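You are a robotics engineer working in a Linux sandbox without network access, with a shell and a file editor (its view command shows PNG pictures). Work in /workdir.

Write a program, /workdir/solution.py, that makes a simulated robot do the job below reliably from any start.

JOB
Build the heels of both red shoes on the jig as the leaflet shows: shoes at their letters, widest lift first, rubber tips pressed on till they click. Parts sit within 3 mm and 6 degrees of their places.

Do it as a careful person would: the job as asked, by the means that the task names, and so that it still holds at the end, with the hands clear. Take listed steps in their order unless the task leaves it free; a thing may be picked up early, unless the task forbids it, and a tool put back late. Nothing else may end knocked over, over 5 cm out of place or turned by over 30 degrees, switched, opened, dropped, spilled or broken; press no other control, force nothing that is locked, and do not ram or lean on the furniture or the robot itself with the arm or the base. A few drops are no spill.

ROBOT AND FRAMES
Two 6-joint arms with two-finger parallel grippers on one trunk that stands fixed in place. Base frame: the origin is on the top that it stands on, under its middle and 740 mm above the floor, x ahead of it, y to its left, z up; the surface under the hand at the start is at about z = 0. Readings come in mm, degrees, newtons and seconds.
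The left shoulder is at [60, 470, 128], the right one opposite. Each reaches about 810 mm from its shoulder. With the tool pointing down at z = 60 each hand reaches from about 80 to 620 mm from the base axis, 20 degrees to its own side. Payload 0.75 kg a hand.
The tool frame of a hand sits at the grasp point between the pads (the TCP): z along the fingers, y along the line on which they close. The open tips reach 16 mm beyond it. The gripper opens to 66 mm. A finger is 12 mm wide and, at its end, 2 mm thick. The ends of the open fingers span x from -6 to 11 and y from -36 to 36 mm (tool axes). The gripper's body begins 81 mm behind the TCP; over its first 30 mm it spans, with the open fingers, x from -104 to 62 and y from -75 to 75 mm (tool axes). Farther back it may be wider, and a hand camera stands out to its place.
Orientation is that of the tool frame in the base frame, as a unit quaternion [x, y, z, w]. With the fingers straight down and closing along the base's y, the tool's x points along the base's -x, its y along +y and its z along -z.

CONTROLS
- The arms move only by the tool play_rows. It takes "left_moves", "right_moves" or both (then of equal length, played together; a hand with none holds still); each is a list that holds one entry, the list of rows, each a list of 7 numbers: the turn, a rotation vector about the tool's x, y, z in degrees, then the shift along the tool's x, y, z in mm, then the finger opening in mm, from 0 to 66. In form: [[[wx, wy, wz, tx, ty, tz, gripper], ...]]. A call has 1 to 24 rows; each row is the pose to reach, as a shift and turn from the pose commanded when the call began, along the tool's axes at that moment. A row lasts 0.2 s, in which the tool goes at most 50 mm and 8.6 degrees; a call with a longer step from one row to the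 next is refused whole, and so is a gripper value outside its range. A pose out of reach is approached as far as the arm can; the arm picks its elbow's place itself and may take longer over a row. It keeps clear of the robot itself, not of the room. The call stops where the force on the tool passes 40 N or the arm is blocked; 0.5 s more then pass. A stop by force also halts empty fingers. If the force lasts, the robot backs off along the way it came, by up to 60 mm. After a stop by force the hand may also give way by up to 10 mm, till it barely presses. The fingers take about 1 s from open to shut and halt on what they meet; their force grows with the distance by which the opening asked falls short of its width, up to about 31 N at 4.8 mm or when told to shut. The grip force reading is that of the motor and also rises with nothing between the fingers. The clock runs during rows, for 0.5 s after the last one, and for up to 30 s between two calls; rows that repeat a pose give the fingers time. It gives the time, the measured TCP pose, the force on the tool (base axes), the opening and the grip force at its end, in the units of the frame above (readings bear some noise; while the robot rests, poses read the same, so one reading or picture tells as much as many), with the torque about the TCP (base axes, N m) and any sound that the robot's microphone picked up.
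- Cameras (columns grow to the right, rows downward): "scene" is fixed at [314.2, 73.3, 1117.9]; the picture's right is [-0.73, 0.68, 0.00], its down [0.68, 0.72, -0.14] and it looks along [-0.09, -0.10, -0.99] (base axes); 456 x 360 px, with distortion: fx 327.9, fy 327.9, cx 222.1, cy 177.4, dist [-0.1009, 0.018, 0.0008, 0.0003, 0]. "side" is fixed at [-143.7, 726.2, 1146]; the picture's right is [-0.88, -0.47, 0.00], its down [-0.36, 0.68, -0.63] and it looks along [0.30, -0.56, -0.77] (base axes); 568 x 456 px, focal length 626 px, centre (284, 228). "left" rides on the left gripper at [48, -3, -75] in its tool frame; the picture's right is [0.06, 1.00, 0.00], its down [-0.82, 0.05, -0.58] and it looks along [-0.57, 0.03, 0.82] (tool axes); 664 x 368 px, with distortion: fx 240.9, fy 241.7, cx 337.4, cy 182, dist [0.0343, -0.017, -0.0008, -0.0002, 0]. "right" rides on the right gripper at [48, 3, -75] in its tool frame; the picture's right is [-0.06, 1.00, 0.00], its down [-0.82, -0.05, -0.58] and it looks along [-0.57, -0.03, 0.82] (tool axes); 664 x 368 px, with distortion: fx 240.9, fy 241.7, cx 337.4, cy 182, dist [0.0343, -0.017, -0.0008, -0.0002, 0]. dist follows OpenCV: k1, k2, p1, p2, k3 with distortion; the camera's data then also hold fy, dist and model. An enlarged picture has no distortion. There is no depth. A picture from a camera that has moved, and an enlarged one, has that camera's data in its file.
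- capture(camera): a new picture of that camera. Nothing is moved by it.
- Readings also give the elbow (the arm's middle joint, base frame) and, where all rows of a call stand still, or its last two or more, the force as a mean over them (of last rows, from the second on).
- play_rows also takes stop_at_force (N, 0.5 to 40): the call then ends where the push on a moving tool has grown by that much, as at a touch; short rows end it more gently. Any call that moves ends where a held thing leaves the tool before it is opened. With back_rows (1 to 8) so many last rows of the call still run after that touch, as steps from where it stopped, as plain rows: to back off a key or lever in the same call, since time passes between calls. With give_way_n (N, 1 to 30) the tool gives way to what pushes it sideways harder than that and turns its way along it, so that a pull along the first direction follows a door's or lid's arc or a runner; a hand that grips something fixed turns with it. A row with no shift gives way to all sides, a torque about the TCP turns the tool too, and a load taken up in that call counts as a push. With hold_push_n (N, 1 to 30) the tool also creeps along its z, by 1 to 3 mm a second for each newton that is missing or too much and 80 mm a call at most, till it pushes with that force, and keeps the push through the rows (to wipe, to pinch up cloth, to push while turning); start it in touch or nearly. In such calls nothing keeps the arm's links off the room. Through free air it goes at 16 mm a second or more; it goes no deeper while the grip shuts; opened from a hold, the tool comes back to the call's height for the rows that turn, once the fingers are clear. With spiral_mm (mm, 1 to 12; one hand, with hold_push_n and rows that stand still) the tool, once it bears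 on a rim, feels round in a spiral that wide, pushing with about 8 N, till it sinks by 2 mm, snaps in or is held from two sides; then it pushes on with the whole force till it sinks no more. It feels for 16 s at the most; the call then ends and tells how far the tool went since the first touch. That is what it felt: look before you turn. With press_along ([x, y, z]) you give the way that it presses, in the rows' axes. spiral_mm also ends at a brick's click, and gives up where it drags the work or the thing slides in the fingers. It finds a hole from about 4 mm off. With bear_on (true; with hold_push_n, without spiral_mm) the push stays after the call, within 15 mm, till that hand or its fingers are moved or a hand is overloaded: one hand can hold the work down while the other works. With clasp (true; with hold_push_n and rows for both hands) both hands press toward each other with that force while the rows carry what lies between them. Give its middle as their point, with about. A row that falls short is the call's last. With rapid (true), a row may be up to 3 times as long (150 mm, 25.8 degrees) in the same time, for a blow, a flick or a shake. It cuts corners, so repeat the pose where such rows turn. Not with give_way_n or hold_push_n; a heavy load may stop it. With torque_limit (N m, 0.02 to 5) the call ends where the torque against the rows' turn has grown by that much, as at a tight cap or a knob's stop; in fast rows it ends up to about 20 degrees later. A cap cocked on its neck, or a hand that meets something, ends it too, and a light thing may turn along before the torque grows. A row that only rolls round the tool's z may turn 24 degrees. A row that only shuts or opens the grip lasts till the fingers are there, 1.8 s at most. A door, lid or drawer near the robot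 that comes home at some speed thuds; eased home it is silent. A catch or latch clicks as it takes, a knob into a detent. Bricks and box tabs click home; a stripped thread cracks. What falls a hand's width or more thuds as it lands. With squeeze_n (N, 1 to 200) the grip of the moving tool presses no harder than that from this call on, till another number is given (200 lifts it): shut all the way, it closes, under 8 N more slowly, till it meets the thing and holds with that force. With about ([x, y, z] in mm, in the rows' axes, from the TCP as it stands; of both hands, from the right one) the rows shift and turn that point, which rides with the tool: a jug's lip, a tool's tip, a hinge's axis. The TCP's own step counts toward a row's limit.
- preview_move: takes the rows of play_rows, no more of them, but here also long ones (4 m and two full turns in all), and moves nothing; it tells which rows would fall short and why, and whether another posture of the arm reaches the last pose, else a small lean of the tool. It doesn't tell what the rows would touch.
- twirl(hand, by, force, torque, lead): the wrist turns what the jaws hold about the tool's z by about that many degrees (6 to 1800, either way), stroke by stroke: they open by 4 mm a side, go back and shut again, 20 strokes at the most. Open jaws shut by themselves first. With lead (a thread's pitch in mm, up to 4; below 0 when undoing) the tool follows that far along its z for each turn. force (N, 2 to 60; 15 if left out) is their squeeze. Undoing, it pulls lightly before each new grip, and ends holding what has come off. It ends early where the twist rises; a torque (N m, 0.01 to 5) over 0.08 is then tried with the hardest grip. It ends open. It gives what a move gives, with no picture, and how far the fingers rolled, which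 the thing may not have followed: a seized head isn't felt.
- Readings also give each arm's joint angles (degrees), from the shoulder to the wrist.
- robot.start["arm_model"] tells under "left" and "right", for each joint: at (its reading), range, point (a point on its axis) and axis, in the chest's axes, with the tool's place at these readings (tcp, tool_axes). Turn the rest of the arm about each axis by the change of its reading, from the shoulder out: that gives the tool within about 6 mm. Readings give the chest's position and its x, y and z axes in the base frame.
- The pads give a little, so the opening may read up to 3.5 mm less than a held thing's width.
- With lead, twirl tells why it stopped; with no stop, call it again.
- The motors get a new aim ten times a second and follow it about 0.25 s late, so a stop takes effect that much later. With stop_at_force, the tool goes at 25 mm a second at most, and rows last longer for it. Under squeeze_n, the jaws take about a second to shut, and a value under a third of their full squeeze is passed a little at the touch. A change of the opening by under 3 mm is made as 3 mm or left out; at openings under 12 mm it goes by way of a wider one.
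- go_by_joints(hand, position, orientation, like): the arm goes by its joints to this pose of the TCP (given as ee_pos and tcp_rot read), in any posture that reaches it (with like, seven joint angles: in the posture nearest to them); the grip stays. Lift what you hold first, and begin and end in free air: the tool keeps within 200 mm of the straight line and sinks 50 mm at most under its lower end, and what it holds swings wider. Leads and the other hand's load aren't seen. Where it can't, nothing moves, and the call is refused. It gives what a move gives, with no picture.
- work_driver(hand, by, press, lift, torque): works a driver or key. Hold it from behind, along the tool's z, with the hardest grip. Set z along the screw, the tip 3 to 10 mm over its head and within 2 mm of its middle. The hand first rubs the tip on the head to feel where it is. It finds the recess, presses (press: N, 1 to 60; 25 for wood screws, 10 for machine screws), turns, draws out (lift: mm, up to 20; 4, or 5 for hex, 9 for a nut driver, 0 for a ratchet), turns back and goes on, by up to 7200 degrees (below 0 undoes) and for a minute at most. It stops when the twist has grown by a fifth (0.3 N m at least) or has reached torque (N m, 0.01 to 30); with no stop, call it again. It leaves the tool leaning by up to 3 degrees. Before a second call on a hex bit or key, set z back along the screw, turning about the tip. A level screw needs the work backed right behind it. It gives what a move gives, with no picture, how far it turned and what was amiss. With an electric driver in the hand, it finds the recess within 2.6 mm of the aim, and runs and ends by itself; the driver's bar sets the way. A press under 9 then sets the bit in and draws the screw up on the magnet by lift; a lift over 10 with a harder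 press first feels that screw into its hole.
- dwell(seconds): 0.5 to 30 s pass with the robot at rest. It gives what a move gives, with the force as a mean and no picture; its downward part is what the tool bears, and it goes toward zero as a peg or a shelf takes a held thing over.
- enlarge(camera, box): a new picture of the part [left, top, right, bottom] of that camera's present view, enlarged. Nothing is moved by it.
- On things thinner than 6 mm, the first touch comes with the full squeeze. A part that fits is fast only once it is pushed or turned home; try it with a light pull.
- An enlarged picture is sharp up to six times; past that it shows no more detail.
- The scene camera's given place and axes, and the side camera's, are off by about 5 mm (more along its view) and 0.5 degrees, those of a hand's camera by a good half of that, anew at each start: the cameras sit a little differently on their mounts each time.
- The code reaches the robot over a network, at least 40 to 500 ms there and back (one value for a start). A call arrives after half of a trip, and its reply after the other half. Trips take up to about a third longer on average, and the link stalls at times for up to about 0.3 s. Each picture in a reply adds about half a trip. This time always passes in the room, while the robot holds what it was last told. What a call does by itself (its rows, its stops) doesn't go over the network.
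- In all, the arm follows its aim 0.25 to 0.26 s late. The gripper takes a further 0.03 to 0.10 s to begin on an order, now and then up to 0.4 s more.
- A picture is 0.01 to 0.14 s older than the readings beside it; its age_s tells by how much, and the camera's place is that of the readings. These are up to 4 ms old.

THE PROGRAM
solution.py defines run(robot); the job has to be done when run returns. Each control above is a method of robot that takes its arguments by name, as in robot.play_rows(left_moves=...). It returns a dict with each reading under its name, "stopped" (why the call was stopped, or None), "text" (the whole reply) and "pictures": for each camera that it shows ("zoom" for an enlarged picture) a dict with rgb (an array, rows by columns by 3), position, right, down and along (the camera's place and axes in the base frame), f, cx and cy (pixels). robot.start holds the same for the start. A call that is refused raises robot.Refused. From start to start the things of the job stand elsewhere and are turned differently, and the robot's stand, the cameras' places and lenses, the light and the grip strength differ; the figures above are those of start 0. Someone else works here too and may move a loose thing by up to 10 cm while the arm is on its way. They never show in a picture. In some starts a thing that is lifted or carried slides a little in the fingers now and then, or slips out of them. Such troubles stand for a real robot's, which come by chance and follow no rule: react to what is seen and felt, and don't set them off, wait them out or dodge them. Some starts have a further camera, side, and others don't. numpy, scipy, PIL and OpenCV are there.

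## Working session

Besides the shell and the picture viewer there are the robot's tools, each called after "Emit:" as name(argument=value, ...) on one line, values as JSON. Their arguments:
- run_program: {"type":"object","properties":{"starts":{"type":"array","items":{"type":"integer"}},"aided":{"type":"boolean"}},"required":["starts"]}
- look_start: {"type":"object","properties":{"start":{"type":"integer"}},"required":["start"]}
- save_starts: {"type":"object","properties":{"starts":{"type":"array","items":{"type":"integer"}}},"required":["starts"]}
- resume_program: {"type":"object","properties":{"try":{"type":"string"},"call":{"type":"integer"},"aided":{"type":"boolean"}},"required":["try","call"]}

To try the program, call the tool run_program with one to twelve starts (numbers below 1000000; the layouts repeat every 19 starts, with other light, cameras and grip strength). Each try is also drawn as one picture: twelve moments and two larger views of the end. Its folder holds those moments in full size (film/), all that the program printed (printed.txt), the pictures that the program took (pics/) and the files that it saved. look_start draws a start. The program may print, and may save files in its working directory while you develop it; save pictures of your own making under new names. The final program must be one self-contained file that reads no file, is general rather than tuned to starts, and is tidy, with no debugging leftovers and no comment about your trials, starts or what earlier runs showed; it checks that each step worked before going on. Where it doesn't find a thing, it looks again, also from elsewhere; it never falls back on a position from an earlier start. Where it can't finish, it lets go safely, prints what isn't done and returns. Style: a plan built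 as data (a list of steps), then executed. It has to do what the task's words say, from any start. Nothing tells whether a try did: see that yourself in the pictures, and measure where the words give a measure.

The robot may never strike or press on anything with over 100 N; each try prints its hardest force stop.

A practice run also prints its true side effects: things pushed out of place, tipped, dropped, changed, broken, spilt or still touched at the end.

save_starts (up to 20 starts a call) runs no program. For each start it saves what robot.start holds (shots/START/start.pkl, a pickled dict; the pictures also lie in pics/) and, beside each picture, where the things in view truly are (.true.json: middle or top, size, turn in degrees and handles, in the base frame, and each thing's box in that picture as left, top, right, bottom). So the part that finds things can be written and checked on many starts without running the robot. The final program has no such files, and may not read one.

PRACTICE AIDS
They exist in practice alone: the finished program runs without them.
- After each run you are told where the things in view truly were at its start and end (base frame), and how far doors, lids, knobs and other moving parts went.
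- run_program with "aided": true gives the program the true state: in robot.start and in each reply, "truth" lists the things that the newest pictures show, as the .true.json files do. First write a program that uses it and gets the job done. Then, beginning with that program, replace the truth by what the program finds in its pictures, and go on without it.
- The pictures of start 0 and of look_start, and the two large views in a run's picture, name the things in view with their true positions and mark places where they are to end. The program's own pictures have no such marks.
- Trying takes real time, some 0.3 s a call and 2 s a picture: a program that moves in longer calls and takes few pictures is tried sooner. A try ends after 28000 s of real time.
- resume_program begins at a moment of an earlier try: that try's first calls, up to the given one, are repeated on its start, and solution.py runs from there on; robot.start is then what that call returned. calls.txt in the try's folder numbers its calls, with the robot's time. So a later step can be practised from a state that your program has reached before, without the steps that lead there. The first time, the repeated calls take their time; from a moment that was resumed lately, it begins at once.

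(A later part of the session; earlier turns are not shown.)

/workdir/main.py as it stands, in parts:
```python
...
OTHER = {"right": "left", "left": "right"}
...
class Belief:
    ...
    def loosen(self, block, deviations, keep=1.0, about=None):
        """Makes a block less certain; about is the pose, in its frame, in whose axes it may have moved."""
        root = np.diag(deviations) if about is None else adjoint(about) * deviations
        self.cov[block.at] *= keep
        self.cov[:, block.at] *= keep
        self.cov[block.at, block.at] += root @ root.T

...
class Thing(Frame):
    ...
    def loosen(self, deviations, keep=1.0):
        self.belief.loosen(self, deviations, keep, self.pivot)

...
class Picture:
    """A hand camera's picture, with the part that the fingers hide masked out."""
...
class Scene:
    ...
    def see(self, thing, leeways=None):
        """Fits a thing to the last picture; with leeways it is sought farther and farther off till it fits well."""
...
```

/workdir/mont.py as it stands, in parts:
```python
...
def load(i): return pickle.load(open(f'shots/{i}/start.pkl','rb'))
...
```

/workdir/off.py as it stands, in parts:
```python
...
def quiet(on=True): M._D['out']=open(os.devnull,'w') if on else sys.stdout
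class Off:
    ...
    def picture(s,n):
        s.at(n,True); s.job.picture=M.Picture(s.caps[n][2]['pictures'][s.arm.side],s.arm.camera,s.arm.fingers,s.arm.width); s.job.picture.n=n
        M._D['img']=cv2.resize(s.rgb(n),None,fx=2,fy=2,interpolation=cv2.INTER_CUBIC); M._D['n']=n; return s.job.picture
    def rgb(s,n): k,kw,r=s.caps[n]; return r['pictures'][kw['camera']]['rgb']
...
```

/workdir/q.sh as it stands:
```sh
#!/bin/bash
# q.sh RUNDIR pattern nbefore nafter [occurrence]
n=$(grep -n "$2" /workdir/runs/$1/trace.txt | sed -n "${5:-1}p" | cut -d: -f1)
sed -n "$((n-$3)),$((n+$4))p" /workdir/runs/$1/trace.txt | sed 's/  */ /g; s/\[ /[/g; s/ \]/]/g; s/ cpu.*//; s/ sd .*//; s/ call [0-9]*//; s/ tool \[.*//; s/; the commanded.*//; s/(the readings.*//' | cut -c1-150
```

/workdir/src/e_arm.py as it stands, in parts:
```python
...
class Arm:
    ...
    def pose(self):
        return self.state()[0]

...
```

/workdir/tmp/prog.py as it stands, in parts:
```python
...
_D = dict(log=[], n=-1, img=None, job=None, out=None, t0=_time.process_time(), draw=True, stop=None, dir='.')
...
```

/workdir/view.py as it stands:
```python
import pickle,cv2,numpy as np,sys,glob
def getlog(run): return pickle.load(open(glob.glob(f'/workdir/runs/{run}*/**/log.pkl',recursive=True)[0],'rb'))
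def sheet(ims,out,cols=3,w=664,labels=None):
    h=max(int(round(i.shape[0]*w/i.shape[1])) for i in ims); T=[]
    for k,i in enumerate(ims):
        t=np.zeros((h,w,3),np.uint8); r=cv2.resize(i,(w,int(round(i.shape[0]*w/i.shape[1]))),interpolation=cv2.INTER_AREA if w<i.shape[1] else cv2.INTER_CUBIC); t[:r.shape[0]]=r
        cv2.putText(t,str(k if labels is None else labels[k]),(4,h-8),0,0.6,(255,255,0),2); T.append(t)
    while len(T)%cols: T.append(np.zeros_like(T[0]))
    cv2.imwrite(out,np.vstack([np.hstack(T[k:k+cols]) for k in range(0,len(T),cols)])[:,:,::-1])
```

```bash
cd /workdir && cat > t71.py <<'EOF'
import sys,off,numpy as np
M=off.M; off.quiet()
np.set_printoptions(precision=2,suppress=True,linewidth=200)
O=off.Off(sys.argv[1]); ref=int(sys.argv[2]); side=sys.argv[3]
for n in sorted(O.snaps):
    sd,w,a,b=O.snaps[n]
    if sd!=side or n<ref-5 or side+' shoe' not in w: continue
    O.at(n,True); arm=O.arm; j=O.job; keep=(arm.angles.copy(),arm.reading.copy(),arm.remainder.copy(),arm.width,arm.load)
    held=(arm.load,arm.load.value.copy()) if arm.load else None
    found={t:(t.found,t.parent,t.value.copy()) for t in j.parts.values()}
    O.at(ref,True); arm=j.arms[side]
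    arm.angles,arm.reading,arm.remainder,arm.width,arm.load=keep
    for t,(f,p,v) in found.items(): t.found,t.parent,t.value=f,p,v
    f0=arm.flex.value.copy()
    j.belief.loosen(arm.flex,np.full(6,0.7),0)
    j.picture=M.Picture(O.caps[n][2]['pictures'][side],arm.camera,arm.fingers,arm.width); j.picture.n=n
    M._D['img']=np.zeros((800,1400,3),np.uint8); M._D['draw']=False
    got=[t.name for t in [j.shoes[side],j.shoes[M.OTHER[side]],j.jig,j.boards[side],j.boards[M.OTHER[side]]] if j.see(t,[M.STILL])]
    print(n,'L' if arm.load else '-','z%.0f'%arm.pose[2,3],'q',arm.angles.round(1),'dflex',arm.flex.value-f0,'sd',np.sqrt(np.diag(j.belief.cov)[arm.flex.at]),len(got))
EOF
timeout 550 python t71.py 036_start311 45 right
```

```text
41 L z176 q [ 76.   32.7  54.2 -20.7  90.9  72.6] dflex [-0.04  0.06 -0.14  0.08  0.24 -0.08] sd [0.09 0.15 0.23 0.15 0.2  0.16] 3
42 L z163 q [ 75.8  32.5  56.7 -19.8  87.8  73.2] dflex [-0.08 -0.09  0.09  0.12  0.07 -0.09] sd [0.09 0.17 0.29 0.15 0.26 0.16] 2
43 L z164 q [ 75.7  32.4  56.7 -19.7  87.9  73.2] dflex [-0.05 -0.09  0.13  0.1   0.04 -0.04] sd [0.09 0.18 0.29 0.15 0.27 0.17] 2
45 - z159 q [ 75.5  32.6  57.4 -20.4  88.   73.1] dflex [ 0.02  0.01 -0.02 -0.02  0.02  0.03] sd [0.09 0.15 0.21 0.15 0.2  0.16] 3
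58 L z183 q [ 75.8  32.9  52.3 -20.1  92.1  71.1] dflex [ 0.01 -0.    0.08 -0.06  0.05 -0.03] sd [0.09 0.16 0.24 0.16 0.21 0.17] 3
59 L z167 q [ 75.6  32.9  55.2 -19.7  89.4  72.4] dflex [ 0.09  0.1  -0.06 -0.18  0.18  0.23] sd [0.09 0.15 0.23 0.16 0.2  0.17] 3
61 - z197 q [ 75.4  33.5  48.8 -20.3  94.7  70.8] dflex [-0.02  0.06 -0.14  0.02  0.19 -0.1 ] sd [0.09 0.16 0.25 0.15 0.2  0.16] 3
75 L z175 q [ 75.8  33.4  53.2 -20.3  91.3  71.4] dflex [ 0.   -0.04  0.04 -0.04  0.1  -0.06] sd [0.1  0.16 0.25 0.17 0.21 0.19] 3
76 L z163 q [ 75.5  32.7  56.5 -20.1  88.   72.8] dflex [ 0.06  0.02 -0.03 -0.06  0.16  0.02] sd [0.09 0.15 0.23 0.17 0.21 0.17] 3
78 - z196 q [ 75.8  33.5  49.1 -21.4  93.9  72. ] dflex [ 0.01  0.08 -0.12  0.    0.21 -0.03] sd [0.09 0.16 0.26 0.16 0.21 0.17] 3
92 L z179 q [ 75.8  33.5  52.  -20.   92.   71.7] dflex [ 0.09 -0.02  0.07 -0.08  0.1  -0.01] sd [0.09 0.16 0.25 0.17 0.21 0.18] 3
93 L z169 q [ 75.4  32.3  56.  -19.7  88.5  73.2] dflex [ 0.01 -0.02  0.02 -0.03  0.13 -0.05] sd [0.09 0.15 0.23 0.17 0.21 0.18] 3
97 L z183 q [ 76.   32.2  53.9 -21.4  90.6  73.2] dflex [ 0.04 -0.04  0.05  0.01  0.11 -0.08] sd [0.1  0.16 0.25 0.17 0.21 0.18] 3
98 L z171 q [ 76.   32.2  56.2 -21.2  88.1  73.9] dflex [ 0.08 -0.03  0.05 -0.04  0.16  0.11] sd [0.09 0.16 0.24 0.17 0.21 0.18] 3
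102 L z184 q [ 76.5  32.   54.2 -22.7  90.4  73.3] dflex [ 0.06 -0.03  0.06 -0.06  0.12 -0.03] sd [0.1  0.16 0.25 0.17 0.21 0.19] 3
103 L z169 q [ 76.6  32.   57.2 -22.9  87.5  74.8] dflex [ 0.01 -0.07  0.21 -0.07  0.01  0.04] sd [0.09 0.15 0.23 0.17 0.21 0.18] 3
107 L z183 q [ 77.2  31.8  55.3 -24.1  89.6  74.4] dflex [ 0.04 -0.06  0.1  -0.01  0.06 -0.09] sd [0.09 0.16 0.24 0.17 0.21 0.18] 3
108 L z167 q [ 77.1  31.8  58.4 -24.2  87.   75.6] dflex [ 0.04 -0.06  0.18 -0.07  0.03  0.05] sd [0.09 0.16 0.23 0.17 0.21 0.2 ] 3
109 L z171 q [ 77.1  31.2  58.6 -24.1  86.2  75.7] dflex [ 0.16  0.11 -0.02 -0.2   0.17  0.4 ] sd [0.09 0.16 0.23 0.18 0.21 0.19] 3
113 L z185 q [ 77.6  31.4  55.8 -25.3  89.1  74.9] dflex [ 0.03 -0.04  0.09  0.01  0.11 -0.  ] sd [0.1  0.15 0.24 0.17 0.21 0.18] 3
114 L z170 q [ 77.6  31.3  58.8 -25.7  86.3  76.3] dflex [ 0.03 -0.03  0.16 -0.08  0.01  0.03] sd [0.09 0.16 0.23 0.17 0.21 0.18] 3
118 L z181 q [ 78.   31.5  56.7 -26.5  89.   75.6] dflex [ 0.05 -0.04  0.07  0.02  0.1  -0.04] sd [0.09 0.15 0.23 0.16 0.2  0.18] 3
119 L z169 q [ 77.9  31.2  59.4 -26.5  86.1  76.6] dflex [ 0.14  0.16 -0.06 -0.19  0.2   0.4 ] sd [0.09 0.16 0.24 0.17 0.21 0.19] 3
123 L z186 q [ 78.5  30.7  57.6 -28.   87.8  76.2] dflex [ 0.1   0.17 -0.07 -0.17  0.18  0.28] sd [0.1  0.16 0.24 0.17 0.21 0.2 ] 3
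124 L z170 q [ 78.5  31.   60.1 -28.2  85.6  77.5] dflex [ 0.03 -0.04  0.13  0.    0.04 -0.01] sd [0.09 0.16 0.23 0.17 0.2  0.19] 3
128 L z184 q [ 79.1  30.6  58.6 -29.6  87.3  77. ] dflex [ 0.02 -0.05  0.13  0.02  0.05 -0.02] sd [0.1  0.16 0.24 0.17 0.21 0.19] 3
129 L z167 q [ 79.1  31.1  60.9 -29.6  85.2  78.3] dflex [ 0.05  0.06 -0.02 -0.04  0.14  0.03] sd [0.1  0.16 0.23 0.17 0.21 0.2 ] 3
131 - z188 q [ 78.9  31.2  57.  -29.8  88.2  76.2] dflex [ 0.03 -0.05  0.13  0.    0.07 -0.02] sd [0.09 0.15 0.23 0.16 0.2  0.18] 3
145 L z179 q [ 75.3  36.1  47.2 -19.3  96.   71.4] dflex [ 0.03  0.03  0.   -0.1   0.09 -0.07] sd [0.1  0.17 0.28 0.16 0.22 0.18] 3
146 L z166 q [ 74.9  34.9  51.7 -18.6  92.4  72.5] dflex [ 0.04  0.08 -0.08 -0.12  0.17  0.01] sd [0.09 0.16 0.25 0.17 0.21 0.17] 3
147 L z166 q [ 74.8  32.7  55.7 -18.8  88.5  72. ] dflex [ 0.1  -0.02  0.03 -0.07  0.18  0.09] sd [0.09 0.16 0.24 0.17 0.21 0.19] 3
151 L z184 q [ 75.2  33.1  51.7 -19.2  91.8  71.1] dflex [ 0.07 -0.04 -0.02 -0.01  0.21 -0.07] sd [0.1  0.16 0.26 0.17 0.21 0.18] 3
152 L z166 q [ 74.9  33.   55.  -19.2  89.1  71.8] dflex [ 0.18  0.08 -0.06 -0.17  0.26  0.38] sd [0.09 0.16 0.24 0.17 0.21 0.18] 3
153 L z167 q [ 75.1  32.4  56.1 -19.3  88.1  72.2] dflex [ 0.18  0.03  0.04 -0.14  0.2   0.33] sd [0.09 0.16 0.24 0.17 0.21 0.18] 3
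155 - z187 q [ 74.7  33.6  50.3 -19.2  92.9  70.8] dflex [ 0.1  -0.03  0.04 -0.06  0.13  0.03] sd [0.09 0.16 0.24 0.16 0.2  0.17] 3
162 L z185 q [ 75.4  34.8  48.7 -19.8  94.8  70.9] dflex [ 0.11  0.04 -0.06 -0.09  0.17  0.  ] sd [0.09 0.17 0.27 0.16 0.22 0.18] 3
163 L z167 q [ 75.1  34.   53.4 -19.6  90.7  72.2] dflex [ 0.13  0.07 -0.02 -0.14  0.16  0.17] sd [0.09 0.16 0.24 0.17 0.21 0.19] 3
164 L z171 q [ 75.3  33.7  53.2 -19.7  90.8  72. ] dflex [ 0.19  0.1  -0.09 -0.18  0.24  0.32] sd [0.09 0.16 0.25 0.17 0.21 0.17] 3
166 - z183 q [ 75.3  34.5  49.5 -20.   94.6  71.1] dflex [ 0.16  0.06 -0.07 -0.17  0.22  0.18] sd [0.09 0.16 0.25 0.15 0.2  0.16] 3
168 - z198 q [ 68.1  45.1  25.2  -0.2 113.4  64.6] dflex [-0.04  0.1  -0.29  0.08  0.37 -0.03] sd [0.09 0.27 0.5  0.14 0.3  0.16] 4
183 - z195 q [70.6 30.2 52.4 -4.9 97.8 66.8] dflex [ 0.01 -0.11  0.12 -0.03  0.11 -0.02] sd [0.09 0.15 0.22 0.14 0.19 0.15] 4
```

```bash
cd /workdir && cat > t72.py <<'EOF'
import sys,off,numpy as np
M=off.M; off.quiet()
np.set_printoptions(precision=2,suppress=True,linewidth=220)
O=off.Off(sys.argv[1]); side=sys.argv[2]; lo,hi=int(sys.argv[3]),int(sys.argv[4])
for n in sorted(O.snaps):
    sd,w,a,b=O.snaps[n]
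    if sd!=side or not lo<=n<=hi: continue
    O.at(n,True); arm=O.arm; j=O.job
    res=[(r[0],len(r[3])) for r in O.R['res'] if r[1]==n]
    print(n,'L' if arm.load else '-','z%.0f'%arm.pose[2,3],'bias',arm.bias.value,'flex',arm.flex.value,'sd',np.sqrt(np.diag(j.belief.cov)[arm.flex.at]),'shoe',j.shoes[side].value[:3,3],res)
EOF
timeout 550 python t72.py 036_start311 right 41 94
```

```text
41 L z176 bias [ 0.15  0.15 -0.07  0.87 -1.82  2.61] flex [ 0.04 -0.01  0.07 -0.01 -0.08 -0.01] sd [0.09 0.15 0.22 0.15 0.2  0.16] shoe [-83.54 -52.27 111.8 ] [('right brown lift', 72), ('right shoe', 86), ('left shoe', 72)]
42 L z163 bias [ 0.15  0.14 -0.04  0.87 -1.85  2.62] flex [ 0.04 -0.04  0.1  -0.03 -0.08 -0.  ] sd [0.09 0.15 0.21 0.15 0.2  0.15] shoe [-83.54 -52.26 111.79] [('right brown lift', 72), ('right shoe', 92), ('left shoe', 73)]
43 L z164 bias [ 0.16  0.14 -0.03  0.87 -1.85  2.63] flex [ 0.05 -0.03  0.12 -0.04 -0.08  0.01] sd [0.09 0.14 0.21 0.15 0.19 0.15] shoe [-83.54 -52.25 111.81] [('right brown lift', 72), ('right shoe', 91), ('left shoe', 73)]
44 L z145 bias [ 0.16  0.14 -0.03  0.87 -1.84  2.62] flex [ 0.06 -0.03  0.11 -0.04 -0.07  0.  ] sd [0.08 0.14 0.2  0.14 0.19 0.15] shoe [-83.57 -52.28 111.83] [('right brown lift', 66), ('jig', 22), ('right shoe', 106), ('left shoe', 62)]
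45 - z159 bias [ 0.16  0.16 -0.04  0.85 -1.84  2.62] flex [ 0.12  0.07 -0.02 -0.14 -0.09  0.05] sd [0.08 0.14 0.19 0.14 0.18 0.15] shoe [-83.58 -52.26 111.91] [('right fingers', 64), ('right board', 40), ('right shoe', 123), ('left shoe', 75), ('right brown lift', 60)]
54 - z80 bias [ 0.17  0.16 -0.05  0.87 -1.83  2.61] flex [-0.04  0.09  0.08 -0.06 -0.03  0.01] sd [0.14 0.21 0.22 0.23 0.27 0.25] shoe [-83.58 -52.35 111.9 ] [('right fingers', 64), ('right cream lift', 80)]
55 - z49 bias [ 0.17  0.14 -0.01  0.9  -1.86  2.61] flex [-0.05  0.06  0.09 -0.04 -0.04  0.01] sd [0.14 0.21 0.22 0.22 0.27 0.25] shoe [-83.58 -52.35 111.9 ] [('right fingers', 64), ('right cream lift', 80)]
56 - z33 bias [ 0.16  0.14 -0.01  0.92 -1.85  2.61] flex [-0.05  0.05  0.08 -0.01 -0.03  0.01] sd [0.14 0.2  0.22 0.22 0.27 0.25] shoe [-83.58 -52.35 111.9 ] [('right fingers', 64), ('right cream lift', 80)]
57 L z67 bias [ 0.16  0.14 -0.02  0.92 -1.85  2.61] flex [-0.05  0.05  0.08 -0.01 -0.02  0.01] sd [0.14 0.21 0.23 0.22 0.27 0.25] shoe [-83.58 -52.35 111.9 ] [('right cream lift', 69)]
58 L z183 bias [ 0.19  0.17 -0.03  0.91 -1.85  2.62] flex [ 0.07 -0.04  0.14 -0.07 -0.13 -0.03] sd [0.08 0.14 0.21 0.14 0.19 0.14] shoe [-83.58 -52.35 111.91] [('right cream lift', 68), ('right shoe', 87), ('left shoe', 63)]
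59 L z167 bias [ 0.2   0.18 -0.03  0.9  -1.84  2.64] flex [ 0.08 -0.07  0.21 -0.14 -0.19  0.  ] sd [0.07 0.13 0.19 0.13 0.18 0.13] shoe [-83.57 -52.35 111.91] [('right cream lift', 68), ('right shoe', 88), ('left shoe', 61)]
60 L z147 bias [ 0.2   0.17 -0.    0.92 -1.87  2.65] flex [ 0.07 -0.11  0.24 -0.12 -0.21  0.02] sd [0.07 0.12 0.16 0.12 0.15 0.13] shoe [-83.54 -52.37 111.9 ] [('right cream lift', 60), ('jig', 18), ('right board', 30), ('right shoe', 101), ('left shoe', 54)]
61 - z196 bias [ 0.2   0.18 -0.05  0.88 -1.81  2.65] flex [ 0.01 -0.11  0.35 -0.2   0.05  0.07] sd [0.09 0.14 0.19 0.14 0.17 0.16] shoe [-82.5  -54.94 110.95] [('right fingers', 64), ('jig', 15), ('right shoe', 114), ('right cream lift', 46)]
70 - z83 bias [ 0.24  0.08  0.22  0.87 -2.01  2.78] flex [-0.09 -0.1   0.11  0.09 -0.04 -0.  ] sd [0.11 0.15 0.18 0.14 0.18 0.19] shoe [-81.14 -53.44 110.27] [('right fingers', 64), ('right board', 59), ('right orange lift', 75)]
71 - z48 bias [ 0.23  0.09  0.21  0.89 -2.    2.77] flex [-0.12 -0.11  0.1   0.09 -0.06 -0.03] sd [0.11 0.15 0.17 0.15 0.18 0.19] shoe [-81.14 -53.45 110.27] [('right fingers', 64), ('right board', 34), ('right orange lift', 76)]
72 - z47 bias [ 0.23  0.08  0.2   0.88 -2.    2.77] flex [-0.12 -0.1   0.1   0.09 -0.09 -0.03] sd [0.11 0.14 0.17 0.15 0.17 0.19] shoe [-81.14 -53.45 110.27] [('right fingers', 64), ('right board', 42), ('right orange lift', 75)]
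73 - z31 bias [ 0.23  0.1   0.19  0.87 -2.01  2.77] flex [-0.12 -0.08  0.1   0.1  -0.1  -0.02] sd [0.11 0.14 0.17 0.15 0.17 0.19] shoe [-81.14 -53.45 110.27] [('right fingers', 64), ('right board', 28), ('right orange lift', 75)]
74 L z63 bias [ 0.23  0.1   0.19  0.88 -2.    2.77] flex [-0.12 -0.08  0.1   0.09 -0.09 -0.02] sd [0.12 0.16 0.18 0.16 0.18 0.2 ] shoe [-81.14 -53.45 110.27] [('right orange lift', 63)]
75 L z173 bias [ 0.21  0.1   0.21  0.86 -2.    2.74] flex [-0.05  0.02  0.11 -0.13  0.02 -0.14] sd [0.09 0.14 0.21 0.17 0.19 0.14] shoe [-81.18 -53.4  110.35] [('right orange lift', 63), ('right shoe', 84)]
76 L z162 bias [ 0.22  0.1   0.21  0.86 -2.    2.74] flex [-0.02  0.03  0.11 -0.12  0.03 -0.14] sd [0.08 0.14 0.2  0.15 0.19 0.13] shoe [-81.17 -53.4  110.33] [('right orange lift', 63), ('right shoe', 85)]
77 L z148 bias [ 0.21  0.06  0.22  0.91 -2.04  2.75] flex [-0.14 -0.14  0.21  0.21 -0.19 -0.15] sd [0.07 0.12 0.18 0.12 0.17 0.12] shoe [-81.46 -53.03 110.76] [('right orange lift', 64), ('jig', 18), ('right shoe', 97), ('left shoe', 33)]
78 - z196 bias [ 0.21  0.04  0.29  0.91 -2.06  2.76] flex [ 0.   -0.04  0.01  0.08  0.07 -0.15] sd [0.07 0.12 0.17 0.11 0.14 0.12] shoe [-81.65 -52.85 111.12] [('right fingers', 64), ('right board', 46), ('right shoe', 106), ('left shoe', 65), ('right orange lift', 52)]
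88 - z92 bias [ 0.21  0.05  0.27  0.92 -2.06  2.77] flex [-0.01 -0.23 -0.08  0.01  0.11  0.03] sd [0.14 0.21 0.22 0.23 0.27 0.25] shoe [-81.73 -52.84 111.12] [('right fingers', 64), ('right grey lift', 66)]
89 - z53 bias [ 0.21  0.03  0.31  0.93 -2.09  2.77] flex [-0.02 -0.26 -0.03  0.02  0.07  0.03] sd [0.14 0.2  0.21 0.22 0.27 0.25] shoe [-81.73 -52.84 111.12] [('right fingers', 64), ('right grey lift', 66)]
90 - z38 bias [ 0.21  0.03  0.29  0.94 -2.06  2.77] flex [-0.02 -0.26 -0.07  0.05  0.11  0.03] sd [0.14 0.2  0.21 0.22 0.27 0.25] shoe [-81.73 -52.84 111.12] [('right fingers', 64), ('right grey lift', 68)]
91 L z70 bias [ 0.21  0.04  0.29  0.94 -2.06  2.77] flex [-0.02 -0.25 -0.07  0.05  0.11  0.03] sd [0.14 0.2  0.22 0.22 0.27 0.25] shoe [-81.73 -52.84 111.12] [('right grey lift', 56)]
92 L z179 bias [ 0.21  0.03  0.29  0.95 -2.06  2.75] flex [ 0.02 -0.06  0.08  0.08 -0.01 -0.14] sd [0.07 0.13 0.2  0.13 0.18 0.14] shoe [-81.8  -52.73 111.25] [('right grey lift', 56), ('right shoe', 85), ('left shoe', 35)]
93 L z169 bias [ 0.21  0.03  0.29  0.95 -2.06  2.76] flex [-0.01 -0.07  0.13  0.04 -0.09 -0.11] sd [0.07 0.12 0.19 0.12 0.17 0.13] shoe [-81.86 -52.67 111.33] [('right grey lift', 56), ('right shoe', 87), ('left shoe', 35)]
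94 L z164 bias [ 0.22  0.02  0.33  0.97 -2.11  2.79] flex [-0.03 -0.22  0.35  0.12 -0.2  -0.07] sd [0.06 0.12 0.18 0.11 0.17 0.12] shoe [-81.91 -52.6  111.43] [('right grey lift', 57), ('right shoe', 88), ('left shoe', 32)]
```

```bash
cd /workdir && ./q.sh 036_start311 "SETBACK the right arm was stopped" 52 75 1 | cut -c1-170; sed -n 120,175p src/b_shapes.py
```

```text
PIC 147 right
 + right rubber tip n67 sup0.91 sur0 col0.58 in hand [-10.6 -0.3 -13.7] ypr[-0. 19.1 0.1]
 + right shoe n85 sup0.98 sur0 col0.25 in jig [-82.4 -52.5 111.7] ypr[-0.1 -0.1 -0.2]
 play right 5 t667 [257.2 24.4 161.2] ypr[0.6 -19. -0.3] trail [-1.4 1.9 2.8] F [0.1 0.8 1.4] w 39.4 
 play right 3 t668 [257.3 24.5 160.9] ypr[0.5 -19.1 -0.2] trail [-1.3 2. 4.3] F [-0.9 1.5 4.3] w 39.4 
 play right 3 t669 [257.6 24.7 160.8] ypr[0.3 -19.2 -0.1] trail [-1. 2.2 4.4] F [0.9 4.5 6.9] w 39.4 
 == advance 1.1 miss [1.9 0.8 1.1]
PIC 148 right
 + right rubber tip n67 sup0.88 sur0 col0.50 in hand [-10.6 -0.3 -13.7] ypr[-0. 19.2 0.1]
 play right 7 t673 [258.4 25.7 178.9] ypr[0. -19.4 -0.1] trail [-3. 0.4 -0.9] F [-3.3 -9.5 -3.] w 39.4 
SETBACK the right rubber tip did not go on
PIC 149 right
 + right rubber tip n67 sup0.89 sur0 col0.49 in hand [-10.6 -0.3 -13.6] ypr[-0.1 19.2 0.]
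STEP put the rubber tip on the right shoe
PIC 150 right
 + right rubber tip n68 sup0.88 sur0 col0.52 in hand [-10.6 -0.3 -13.6] ypr[-0.1 19.2 0.]
 play right 10 t677 [254.2 25.2 183.6] ypr[0.8 -19.2 -0.1] trail [-4.4 2.8 3.4] F [-0.9 1.4 2.1] w 39.4 
PIC 151 right
 + right rubber tip n67 sup0.92 sur0 col0.46 in hand [-10.6 -0.3 -13.6] ypr[-0.1 19.2 0.]
 + right shoe n81 sup1.00 sur0 col0.17 in jig [-82.4 -52.5 111.7] ypr[-0. -0.1 -0.2]
 play right 10 t680 [256.1 23.4 166.5] ypr[0.7 -19.1 -0.6] trail [-3.3 1.9 2.7] F [0.1 -2.3 0.8] w 39.4 
PIC 152 right
 + right rubber tip n67 sup0.90 sur0 col0.53 in hand [-10.6 -0.3 -13.6] ypr[-0.1 19.2 0.]
 + right shoe n84 sup1.00 sur1 col0.22 in jig [-82.4 -52.5 111.7] ypr[-0. -0.1 -0.2]
 play right 10 t684 [254.7 23.6 166.5] ypr[0.7 -19.4 0.1] trail [-4.2 1.6 2.7] F [0.1 2. 2.] w 39.4 
PIC 153 right
 + right rubber tip n67 sup0.86 sur0 col0.55 in hand [-10.6 -0.3 -13.6] ypr[-0.1 19.2 0.1]
 + right shoe n86 sup1.00 sur0 col0.25 in jig [-82.4 -52.5 111.7] ypr[-0. -0.1 -0.2]
 play right 5 t686 [257.1 23.7 160.3] ypr[0.8 -19.1 -0.5] trail [-2.5 1.6 3.4] F [-1.5 -2.6 2.5] w 39.4 
 == advance 0.7 miss [1.4 -0.2 0.7]
PIC 154 right
 + right rubber tip n67 sup0.89 sur0 col0.54 in hand [-10.6 -0.3 -13.6] ypr[-0.1 19.2 0.1]
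 play right 1 t688 [257.4 23.9 160.2] ypr[0.7 -19.2 -0.5] trail [-2.3 1.7 3.1] F [0.1 -0.5 1.7] w 66.1 
 play right 7 t690 [258.6 24.3 186.1] ypr[0.3 -19.2 -0.4] trail [-3.3 -0.2 0.1] F [-3.8 -9.5 -3.7] w 66.1 
PIC 155 right
 + jig n16 sup0.94 sur18 col0.06 in room [331.8 76.6 0.7] ypr[0.6 0.1 -0.1]
 + right board n45 sup0.82 sur27 col0.35 in room [346.2 -199.6 -0.9] ypr[1.1 -0. 0.3]
 - right shoe n91 sup0.98 sur47 col0.27
 + right shoe n91 sup0.98 sur0 col0.26 WIDE5 in jig [-82.1 -53.7 109.8] ypr[-0.2 -0.3 -0.5]
 - left shoe n54 sup0.35 sur4 col0.22
 + right rubber tip n83 sup0.94 sur10 col0.56 in right shoe [1.8 0. 31.8] ypr[-0.1 -0.6 0.1]
STEP press the right tip home
 play right 1 t693 [259.9 24.8 184.4] ypr[0.2 -19.4 -0.2] trail [-2.6 1. -0.1] F [1.1 3.7 2.1] w 0.0 
 play right 13 t696 [255.2 23.7 175.1] ypr[0.2 0.1 -0.5] trail [-3.1 2.1 3.5] F [-1. -2.4 0.7] w 0.0 
PIC 156 right
 - left shoe n19 sup0.32 sur4 col0.23
 play right 10 t700 [255.6 23.6 174.] ypr[0.4 0.2 -0.5] trail [-2. 2.5 4.] F [-1.4 -0.2 1.7] w 0.0 
PIC 157 right
 play right 5 t702 [256.4 24. 169.8] ypr[0.3 0. -0.3] trail [-0.4 3.2 7.1] F [3. 6.9 10.9] w 0.0 
 == advance 3.3 miss [2. 0.8 3.3]
 play right 9 t705 [256.1 23.2 169.6] ypr[0.4 0. -0.4] trail [0.1 4.6 36.9] F [-2.3 -5.5 22.9] w 0.0 
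 play right 5 t707 [256.1 23. 169.6] ypr[0.4 -0.1 -0.4] trail [0.4 5.1 43.7] F [-4. -9.9 25.8] w 0.0 
SETBACK the right arm was stopped in row 5 (right hand): the force on the tool passed its limit at 40 N 
 play right 5 t708 [256.3 23.9 169.6] ypr[0.4 0.1 -0.1] trail [0. 0. 0.] F [-0.9 -2.2 0.6] w 9.9 stopped in row 5 (right hand): the force on the tool 
 play right 3 t710 [255.7 22. 203.8] ypr[0.4 0.1 -0.3] trail [-3.4 -0.1 3.] F [-4. -9.4 -3.5] w 0.0 
 play right 1 t712 [256.8 24. 197.] ypr[0.6 0.3 -0.6] trail [-2.3 1.9 -3.7] F [3.4 9.3 3.] w 65.9 
STEP press the right tip home
 play right 13 t715 [234.5 21.5 212.9] ypr[0.6 -19.6 0.1] trail [-4.9 0.8 6.7] F [-0.8 -0.6 2.3] w 65.9 
PIC 158 right
 + right rubber tip n83 sup0.88 sur3 col0.59 in right shoe [2.6 0.2 31.6] ypr[0.3 -0.7 0.4]
 play right 10 t718 [251.4 23.1 178.6] ypr[0.6 -19.9 -0.] trail [-3.6 0.8 5.4] F [1.3 2.3 2.4] w 65.9 
PIC 159 right
 - jig n21 sup0.57 sur1 col0.10
 + right rubber tip n84 sup0.89 sur1 col0.59 in right shoe [2.2 0.1 32.4] ypr[0.2 -0.5 0.1]
 play right 6 t721 [256.1 24.6 165.9] ypr[0.3 -19.8 -0.3] trail [-3.1 1.5 7.1] F [-0.2 0.9 2.2] w 65.9 
 play right 3 t722 [256.6 25. 163.9] ypr[0.3 -19.8 -0.3] trail [-3.2 1.9 6.7] F [0.1 1.2 2.1] w 65.9 
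 == advance -0.7 miss [1. 1. -0.3]
PIC 160 right
 - jig n20 sup0.55 sur1 col0.15
 + right rubber tip n83 sup0.88 sur1 col0.63 in right shoe [2.2 0.2 32.3] ypr[0.2 -0.6 0.]
 play right 1 t725 [256.6 25.6 162.9] ypr[0.4 -19.9 -0.2] trail [-3.1 2.4 5.6] F [0.4 4.9 6.1] w 39.4 
 play right 8 t727 [257.7 27.2 199.6] ypr[0.1 -19.9 -0.2] trail [-3. 0.4 2.7] F [-3.5 -9.2 -2.6] w 39.4 
PIC 161 right
 + right rubber tip n69 sup0.86 sur3 col0.51 in hand [-11. -0.2 -16.] ypr[0.4 19.2 1.4]
 play right 10 t731 [253.7 24.7 184.1] ypr[0.6 -19.4 -1.9] trail [-4.5 1.2 6.3] F [0.1 0.4 1.9] w 39.4 
PIC 162 right
 + right rubber tip n69 sup0.89 sur0 col0.55 in hand [-11. -0.2 -15.9] ypr[0.4 19.3 1.3]
 + right shoe n81 sup1.00 sur1 col0.16 in jig [-83. -52.4 111.3] ypr[-0.3 -0.1 -0.2]
 play right 10 t734 [255.5 24.1 167.1] ypr[0.4 -19.2 -1.5] trail [-3.6 1.3 5.] F [-1.7 -2.6 0.7] w 39.4 
PIC 163 right
 + right rubber tip n69 sup0.84 sur0 col0.58 in hand [-11.1 -0.2 -15.8] ypr[0.3 19.3 1.3]
 + right shoe n84 sup0.95 sur0 col0.22 in jig [-83.1 -52.4 111.4] ypr[-0.3 -0.1 -0.2]
 play right 10 t739 [254.5 24.8 170.2] ypr[0.5 -19.5 -1.2] trail [-4. 1.8 6.8] F [-0.5 0.4 1.3] w 39.4 
PIC 164 right
 + right rubber tip n69 sup0.88 sur0 col0.52 in hand [-11.1 -0.2 -15.7] ypr[0.3 19.4 1.3]
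 + right shoe n86 sup0.99 sur1 col0.18 in jig [-83.1 -52.4 111.5] ypr[-0.3 -0.1 -0.2]
 play right 5 t741 [254.2 24.6 160.1] ypr[0.5 -19.5 -1.3] trail [-4.4 2.1 5.8] F [-1.5 3.6 5.7] w 39.4 
 == advance -0.3 miss [-0.6 0.4 -0.3]
PIC 165 right
 + right rubber tip n69 sup0.85 sur0 col0.55 in hand [-11.1 -0.2 -15.7] ypr[0.3 19.4 1.3]
 play right 1 t744 [254.9 22.8 156.] ypr[0.7 -19.5 -2.4] trail [-3.9 0.5 1.9] F [-1.8 -3.5 -1.1] w 66.1 
 play right 7 t746 [255.3 22.6 182.6] ypr[0.5 -19.4 -2.3] trail [-4. -0.8 1.9] F [-2.5 -8.2 -2.8] w 66.1 
PIC 166 right
 + right board n49 sup0.84 sur19 col0.33 in room [345.1 -199.6 -0.8] ypr[1. -0. 0.4]
 + right shoe n88 sup1.00 sur25 col0.27 in jig [-83.2 -52.5 111.5] ypr[-0.4 -0.1 -0.2]
 + right rubber tip n83 sup0.92 sur2 col0.55 in right shoe [-0.5 -0.3 29.5] ypr[-0.1 -0.5 0.1]
 play right 1 t748 [256.7 22.7 183.1] ypr[0.3 -19.8 -2.2] trail [-2.5 -0.6 2.3] F [-1.1 -2.7 -0.7] w 0.0 
 play right 13 t751 [253.2 23.3 171.6] ypr[-0. -0.1 -0.6] trail [-4. 1. 5.2] F [-1.6 -3.1 -0.1] w 0.0 
PIC 167 right
 play right 5 t754 [254. 24.1 166.9] ypr[0.1 0.1 -0.5] trail [-3.3 1.1 7.3] F [-2.2 -4.1 3.4] w 0.0 
 == advance 2.0 miss [0.7 0.1 2.]
 play right 9 t756 [253.6 24.3 165.5] ypr[0.5 0.4 -0.3] trail [-2.7 3.6 36.] F [-1.3 1. 27.2] w 0.0 heard=snap
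 play right 5 t758 [253.9 24.4 165.5] ypr[0.5 0.6 -0.4] trail [-3.5 1.4 5.9] F [-0.9 0.7 6.] w 0.0 
 play right 8 t760 [253.9 22. 198.2] ypr[0.9 1. -1.6] trail [-3.3 0.6 3.3] F [-4.4 -9. -3.] w 0.0 
 play right 1 t762 [254.2 22.3 197.9] ypr[0.9 1.1 -1.7] trail [-3.1 0.9 3.] F [-3.9 -8.3 -3.4] w 66.1 
PIC 168 right
 + right board n73 sup0.96 sur16 col0.42 in room [345.4 -199.1 -0.8] ypr[1.1 -0. 0.4]
 + right shoe n100 sup0.98 sur0 col0.34 in jig [-83.2 -52.7 111.4] ypr[-0.3 -0.2 -0.]
 + right rubber tip n75 sup1.00 sur2 col0.49 in right shoe [-0.5 0.1 29.1] ypr[0.4 -0.2 0.3]
 play right 12 t766 [292. -328.2 238.] ypr[0.4 0.6 0.6] trail [-1. 2. -0.7] F [3.5 3. 2.4] w 66.1 
STEP put the rubber tip on the left shoe
 == grasp [3.8 0. 18.4] ypr[0. -20. 0.]
 play left 19 t771 [413.7 431.7 77.] ypr[2.5 -19.4 -1.1] trail [0.5 -4.2 2.7] F [0.7 -0.8 2.9] w 65.5 
PIC 169 left
 + left rubber tip n83 sup0.93 sur2 col0.77 in room [428.3 434.6 13.8] ypr[1.6 0.1 -0.1]
 play left 10 t774 [427.4 434.5 48.1] ypr[1.5 -19.9 -0.1] trail [1.8 -4.1 2.8] F [-0.4 -0.9 1.9] w 65.5 
PIC 170 left
 + left rubber tip n84 sup0.86 sur1 col0.74 in room [428.4 434.6 13.7] ypr[1.5 0. -0.1]
 play left 7 t777 [431.5 434.5 30.9] ypr[1.4 -19.6 -0.] trail [1.1 -4.2 1.9] F [-0.5 -0.4 1.5] w 65.5 
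 == advance -0.6 miss [-0.8 -0.2 -0.9]
PIC 171 left
 + left rubber tip n84 sup0.88 sur2 col0.75 in room [428.5 434.7 13.7] ypr[1.4 -0. -0.2]
 play left 1 t779 [431. 434.5 29.6] ypr[1.9 -19.5 -0.3] trail [0.6 -4.2 0.8] F [0. -0.5 1.7] w 37.8 
 play left 8 t781 [431. 434.7 63.4] ypr[1.9 -19.2 -0.4] trail [-4.9 -2.5 -7.8] F [0.4 -1. -3.7] w 37.8 
PIC 172 left
 + left rubber tip n66 sup0.87 sur4 col0.62 in hand [-7.2 0.3 -15.3] ypr[0.6 18.5 1.3]
 play left 34 t790 [255. 127.4 184.1] ypr[0.7 -19.9 -1.5] trail [0.3 -2.7 3.] F [-0.5 0.8 1.1] w 37.8 
PIC 173 left
    ring *= [half_x, half_y, 0] / abs(ring).max(axis=1, keepdims=True)
    shape.patch(colour, np.r_[ring * 0.9, ring[::3] * 0.5] + top * UP)
    shape.patch(colour, ring * 1.12, weight=-0.6)
    return shape


def jig_shape():
    top = 9.5
    shape = plate_shape(120, 99.8, top, 1.1, "steel")
    for sign in SIDES.values():
        x, y = SEAT_ON_JIG[0] + PIN_X, sign * SEAT_ON_JIG[1]
        shape.prism(circle(x, y, 31.5, 11), circle(x, y, top, 11), corners=True)
        shape.prism(circle(x, y, 51, 4), circle(x, y, 32, 4), rims=False, corners=True)
        middle, half = sign * np.array([54.5, 54]), np.array([28.1, 23.5])
        rest = outline([68.7, 101.8], middle + half, middle - half, 116)
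        shape.prism(rest, rest - 107 * UP, rims=False, corners=True)
    shape.letter("left", -15.5, 63.8, top, 32.4)
    shape.letter("left", -114.35, 59.9, top, 21)
    shape.letter("right", -15.15, -38.85, top, 31.7)
    shape.letter("right", -114.1, -43.5, top, 20.5)
    return shape.finished()


def board_shape(side):
    shape = plate_shape(125.2, 135.3, 7.8, 0.4, "wood")
    middle = SIDES[side] * SEAT_ON_BOARD[1]
    post = outline([66, 105], middle + 29, middle - 29, 102)
    shape.solid(np.r_[post, post - 94 * UP])
    peg = circle(SEAT_ON_BOARD[0] + PIN_X, middle, 34, 5)
    shape.solid(np.r_[peg, peg - 26 * UP])
    block = outline([-15.5, 14.5], 13, -13, BLOCK_HEIGHT - 0.5)
    for x in (-85, 0, 85):
        for y in (12, 94):
            shape.solid(np.r_[block, block - 8 * UP] + [x, SIDES[side] * y, 0])
    return shape.finished()


def shoe_shape(side):
    shape = Shape(spacing=5)
    x, left, right, z = SOLE.T
    if side == "right":
        left, right = -right, -left
    sole = outline(x, left, right, z)
    shape.prism(sole, sole - SOLE_THICKNESS * UP, solid=False)
    for pin in (-PIN_X, PIN_X):
        shape.prism(circle(pin, 0, PIN_HEIGHT - 3, 2.55), circle(pin, 0, 3, 2.55), rims=False, corners=True)
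    shape.letter(side, 133.65, {"left": 11.25, "right": 8.5}[side], 34.2, 25.5)
    crest, topline = (np.c_[sole[:, :2] * [1, width], np.interp(sole[:, 0], *line)]
                      for width, line in ((0.3, CREST), (0.8, TOPLINE)))
    for start, end in ((-30, 35), (34, 65), (64, 115), (114, 198)):
        piece = (sole[:, 0] > start) & (sole[:, 0] < end)
        shape.solid(np.r_[sole[piece], topline[piece], crest[piece]])
    shape.patch("tan", outline(x, left - 8, right + 8, z)[3::2])
    sideways = unit(sole * [0, 1, 0])
    for depth in (0.3, 0.8):
        shape.patch("red", (sole + depth * (topline - sole))[1::2], facing=sideways[1::2], weight=1.2)
```

```bash
cd /workdir && grep -n "STEP\|SETBACK\|hunt" runs/036_start310/trace.txt | awk 'NR<60' | cut -c1-110; ./q.sh 036_start310 "STEP find the things on the left" 0 45 1 | cut -c1-150
```

```text
2:STEP clear the right hand call 1
4:STEP clear the left hand call 2
6:STEP calibrate the right camera call 3
13:STEP calibrate the left camera call 9
20:STEP find the things on the left call 15
41: == hunt True
50: == hunt False
56: == hunt True
63: == hunt True
70: == hunt True
73:STEP find the things on the right call 25
92: == hunt True
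100: == hunt True
107: == hunt True
116: == hunt True
123: == hunt True
126:STEP set the right shoe on the jig call 35
172:STEP set the left shoe on the jig call 64
224:STEP put the brown lift on the right shoe call 96
262:STEP put the brown lift on the left shoe call 118
297:STEP put the cream lift on the right shoe call 139
333:STEP put the cream lift on the left shoe call 161
345: == hunt False
357: == hunt False
368: == hunt False
379: == hunt False
391: == hunt False
403: == hunt False
414: == hunt False
425: == hunt False
437: == hunt False
449: == hunt False
460: == hunt False
473: == hunt False
485: == hunt False
486:SETBACK the left cream lift was not found call 187
488:STEP put the cream lift on the left shoe call 188
499: == hunt False
511: == hunt False
523: == hunt False
535: == hunt False
547: == hunt False
559: == hunt False
571: == hunt False
582: == hunt False
594: == hunt False
606: == hunt False
617: == hunt False
629: == hunt True
643: == hunt False
644:SETBACK the left cream lift was not found call 216
646:STEP put the cream lift on the left shoe call 217
657: == hunt False
670: == hunt False
680: == hunt False
692: == hunt False
704: == hunt False
715: == hunt False
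727: == hunt False
STEP find the things on the left
 play left 10 t22 [230. 52.2 230.2] ypr[0.1 -2.9 -0.] trail [0. 2.2 0.2] F [-2.3 6.7 -3.] w 66.0 
PIC 6 left
 + jig n248 sup0.94 sur2 col0.52 in room [326.2 63.6 -0.] ypr[-2.2 -0. 0.]
 play left 11 t26 [256.7 340.8 230.8] ypr[0. -2.9 -0.8] trail [-0.3 -2. 0.7] F [2.3 -1.9 1.8] w 66.0 
PIC 7 left
 + left board n78 sup0.85 sur1 col0.30 in room [348.1 328. -0.1] ypr[-1.8 0. -0.]
 play left 5 t30 [268.4 272.5 225.2] ypr[-1.5 -0.3 -0.4] trail [-0. 4.5 -0.8] F [-3.1 3.5 -1.7] w 66.0 
PIC 8 left
 + left shoe n141 sup0.91 sur0 col0.47 in room [259.9 242.3 96.2] ypr[-1.8 -0.5 -0.2]
 play left 9 t33 [273.3 383.3 189.7] ypr[-1.9 -0.1 -0.9] trail [-0.4 -1.5 -0.5] F [2.1 -1.9 2.3] w 66.0 
PIC 9 left
 + left board n62 sup1.00 sur0 col0.23 in room [346.7 327.2 0.] ypr[-1.9 0.1 0.]
 left brown lift no fit
 - left brown lift n82 sup0.44 sur1 col0.30
 - left brown lift n83 sup0.39 sur4 col0.31
 - left brown lift n43 sup0.49 sur3 col0.23
 - left brown lift n80 sup0.47 sur7 col0.27
 - left brown lift n82 sup0.44 sur0 col0.14
 - left brown lift n85 sup0.33 sur2 col0.11
 + left brown lift n80 sup0.99 sur1 col0.26 in room [347.7 338. 16.4] ypr[-2.2 -0.4 0.2]
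 == hunt True
 - left cream lift n77 sup0.47 sur3 col0.58
 left cream lift no fit
 left cream lift no fit
 - left cream lift n75 sup0.27 sur4 col0.48
 - left cream lift n82 sup0.27 sur2 col0.57
 left cream lift no fit
 left cream lift no fit
 - left cream lift n74 sup0.28 sur6 col0.52
 == hunt False
 - left orange lift n77 sup0.43 sur8 col0.64
 - left orange lift n76 sup0.49 sur1 col0.62
 - left orange lift n77 sup0.44 sur9 col0.65
 - left orange lift n76 sup0.33 sur4 col0.59
 + left orange lift n73 sup0.96 sur4 col0.70 in room [435.8 335.3 15.5] ypr[-2.2 -2.7 -0.2]
 == hunt True
 - left grey lift n68 sup0.49 sur2 col0.54
 - left grey lift n68 sup0.35 sur1 col0.62
 - left grey lift n67 sup0.36 sur2 col0.56
 - left grey lift n67 sup0.31 sur9 col0.52
 - left grey lift n67 sup0.49 sur16 col0.54
 + left grey lift n64 sup0.92 sur1 col0.60 in room [353.4 421.4 13.3] ypr[-1.7 -1.4 0.9]
 == hunt True
 - left rubber tip n47 sup0.51 sur1 col0.74
 - left rubber tip n47 sup0.53 sur1 col0.59
```

```bash
cd /workdir && grep -n "PIC\|hunt True" runs/036_start310/trace.txt | awk -F: '$1>330 && $1<1100' | grep -B1 "hunt True" | cut -c1-100; python - <<'EOF'
import off,cv2,numpy as np
from view import sheet
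O=off.Off('036_start310')
sheet([O.rgb(n) for n in (9,61,62,63,64,65)],'/workdir/tmp/a.png',2,900,[9,61,62,63,64,65])
EOF
```

```text
619:PIC 85 left call 212 tool [331.3 199.  191.3] ypr[ 0.3 25.9  0.8] cpu 116
629: == hunt True
--
926:PIC 112 left call 268 tool [331.9 200.1 191.9] ypr[ 0.1 26.4  0.7] cpu 206
936: == hunt True
--
1082:PIC 126 left call 297 tool [332.2 199.6 192. ] ypr[ 0.3 26.3  0.8] cpu 244
1092: == hunt True
```

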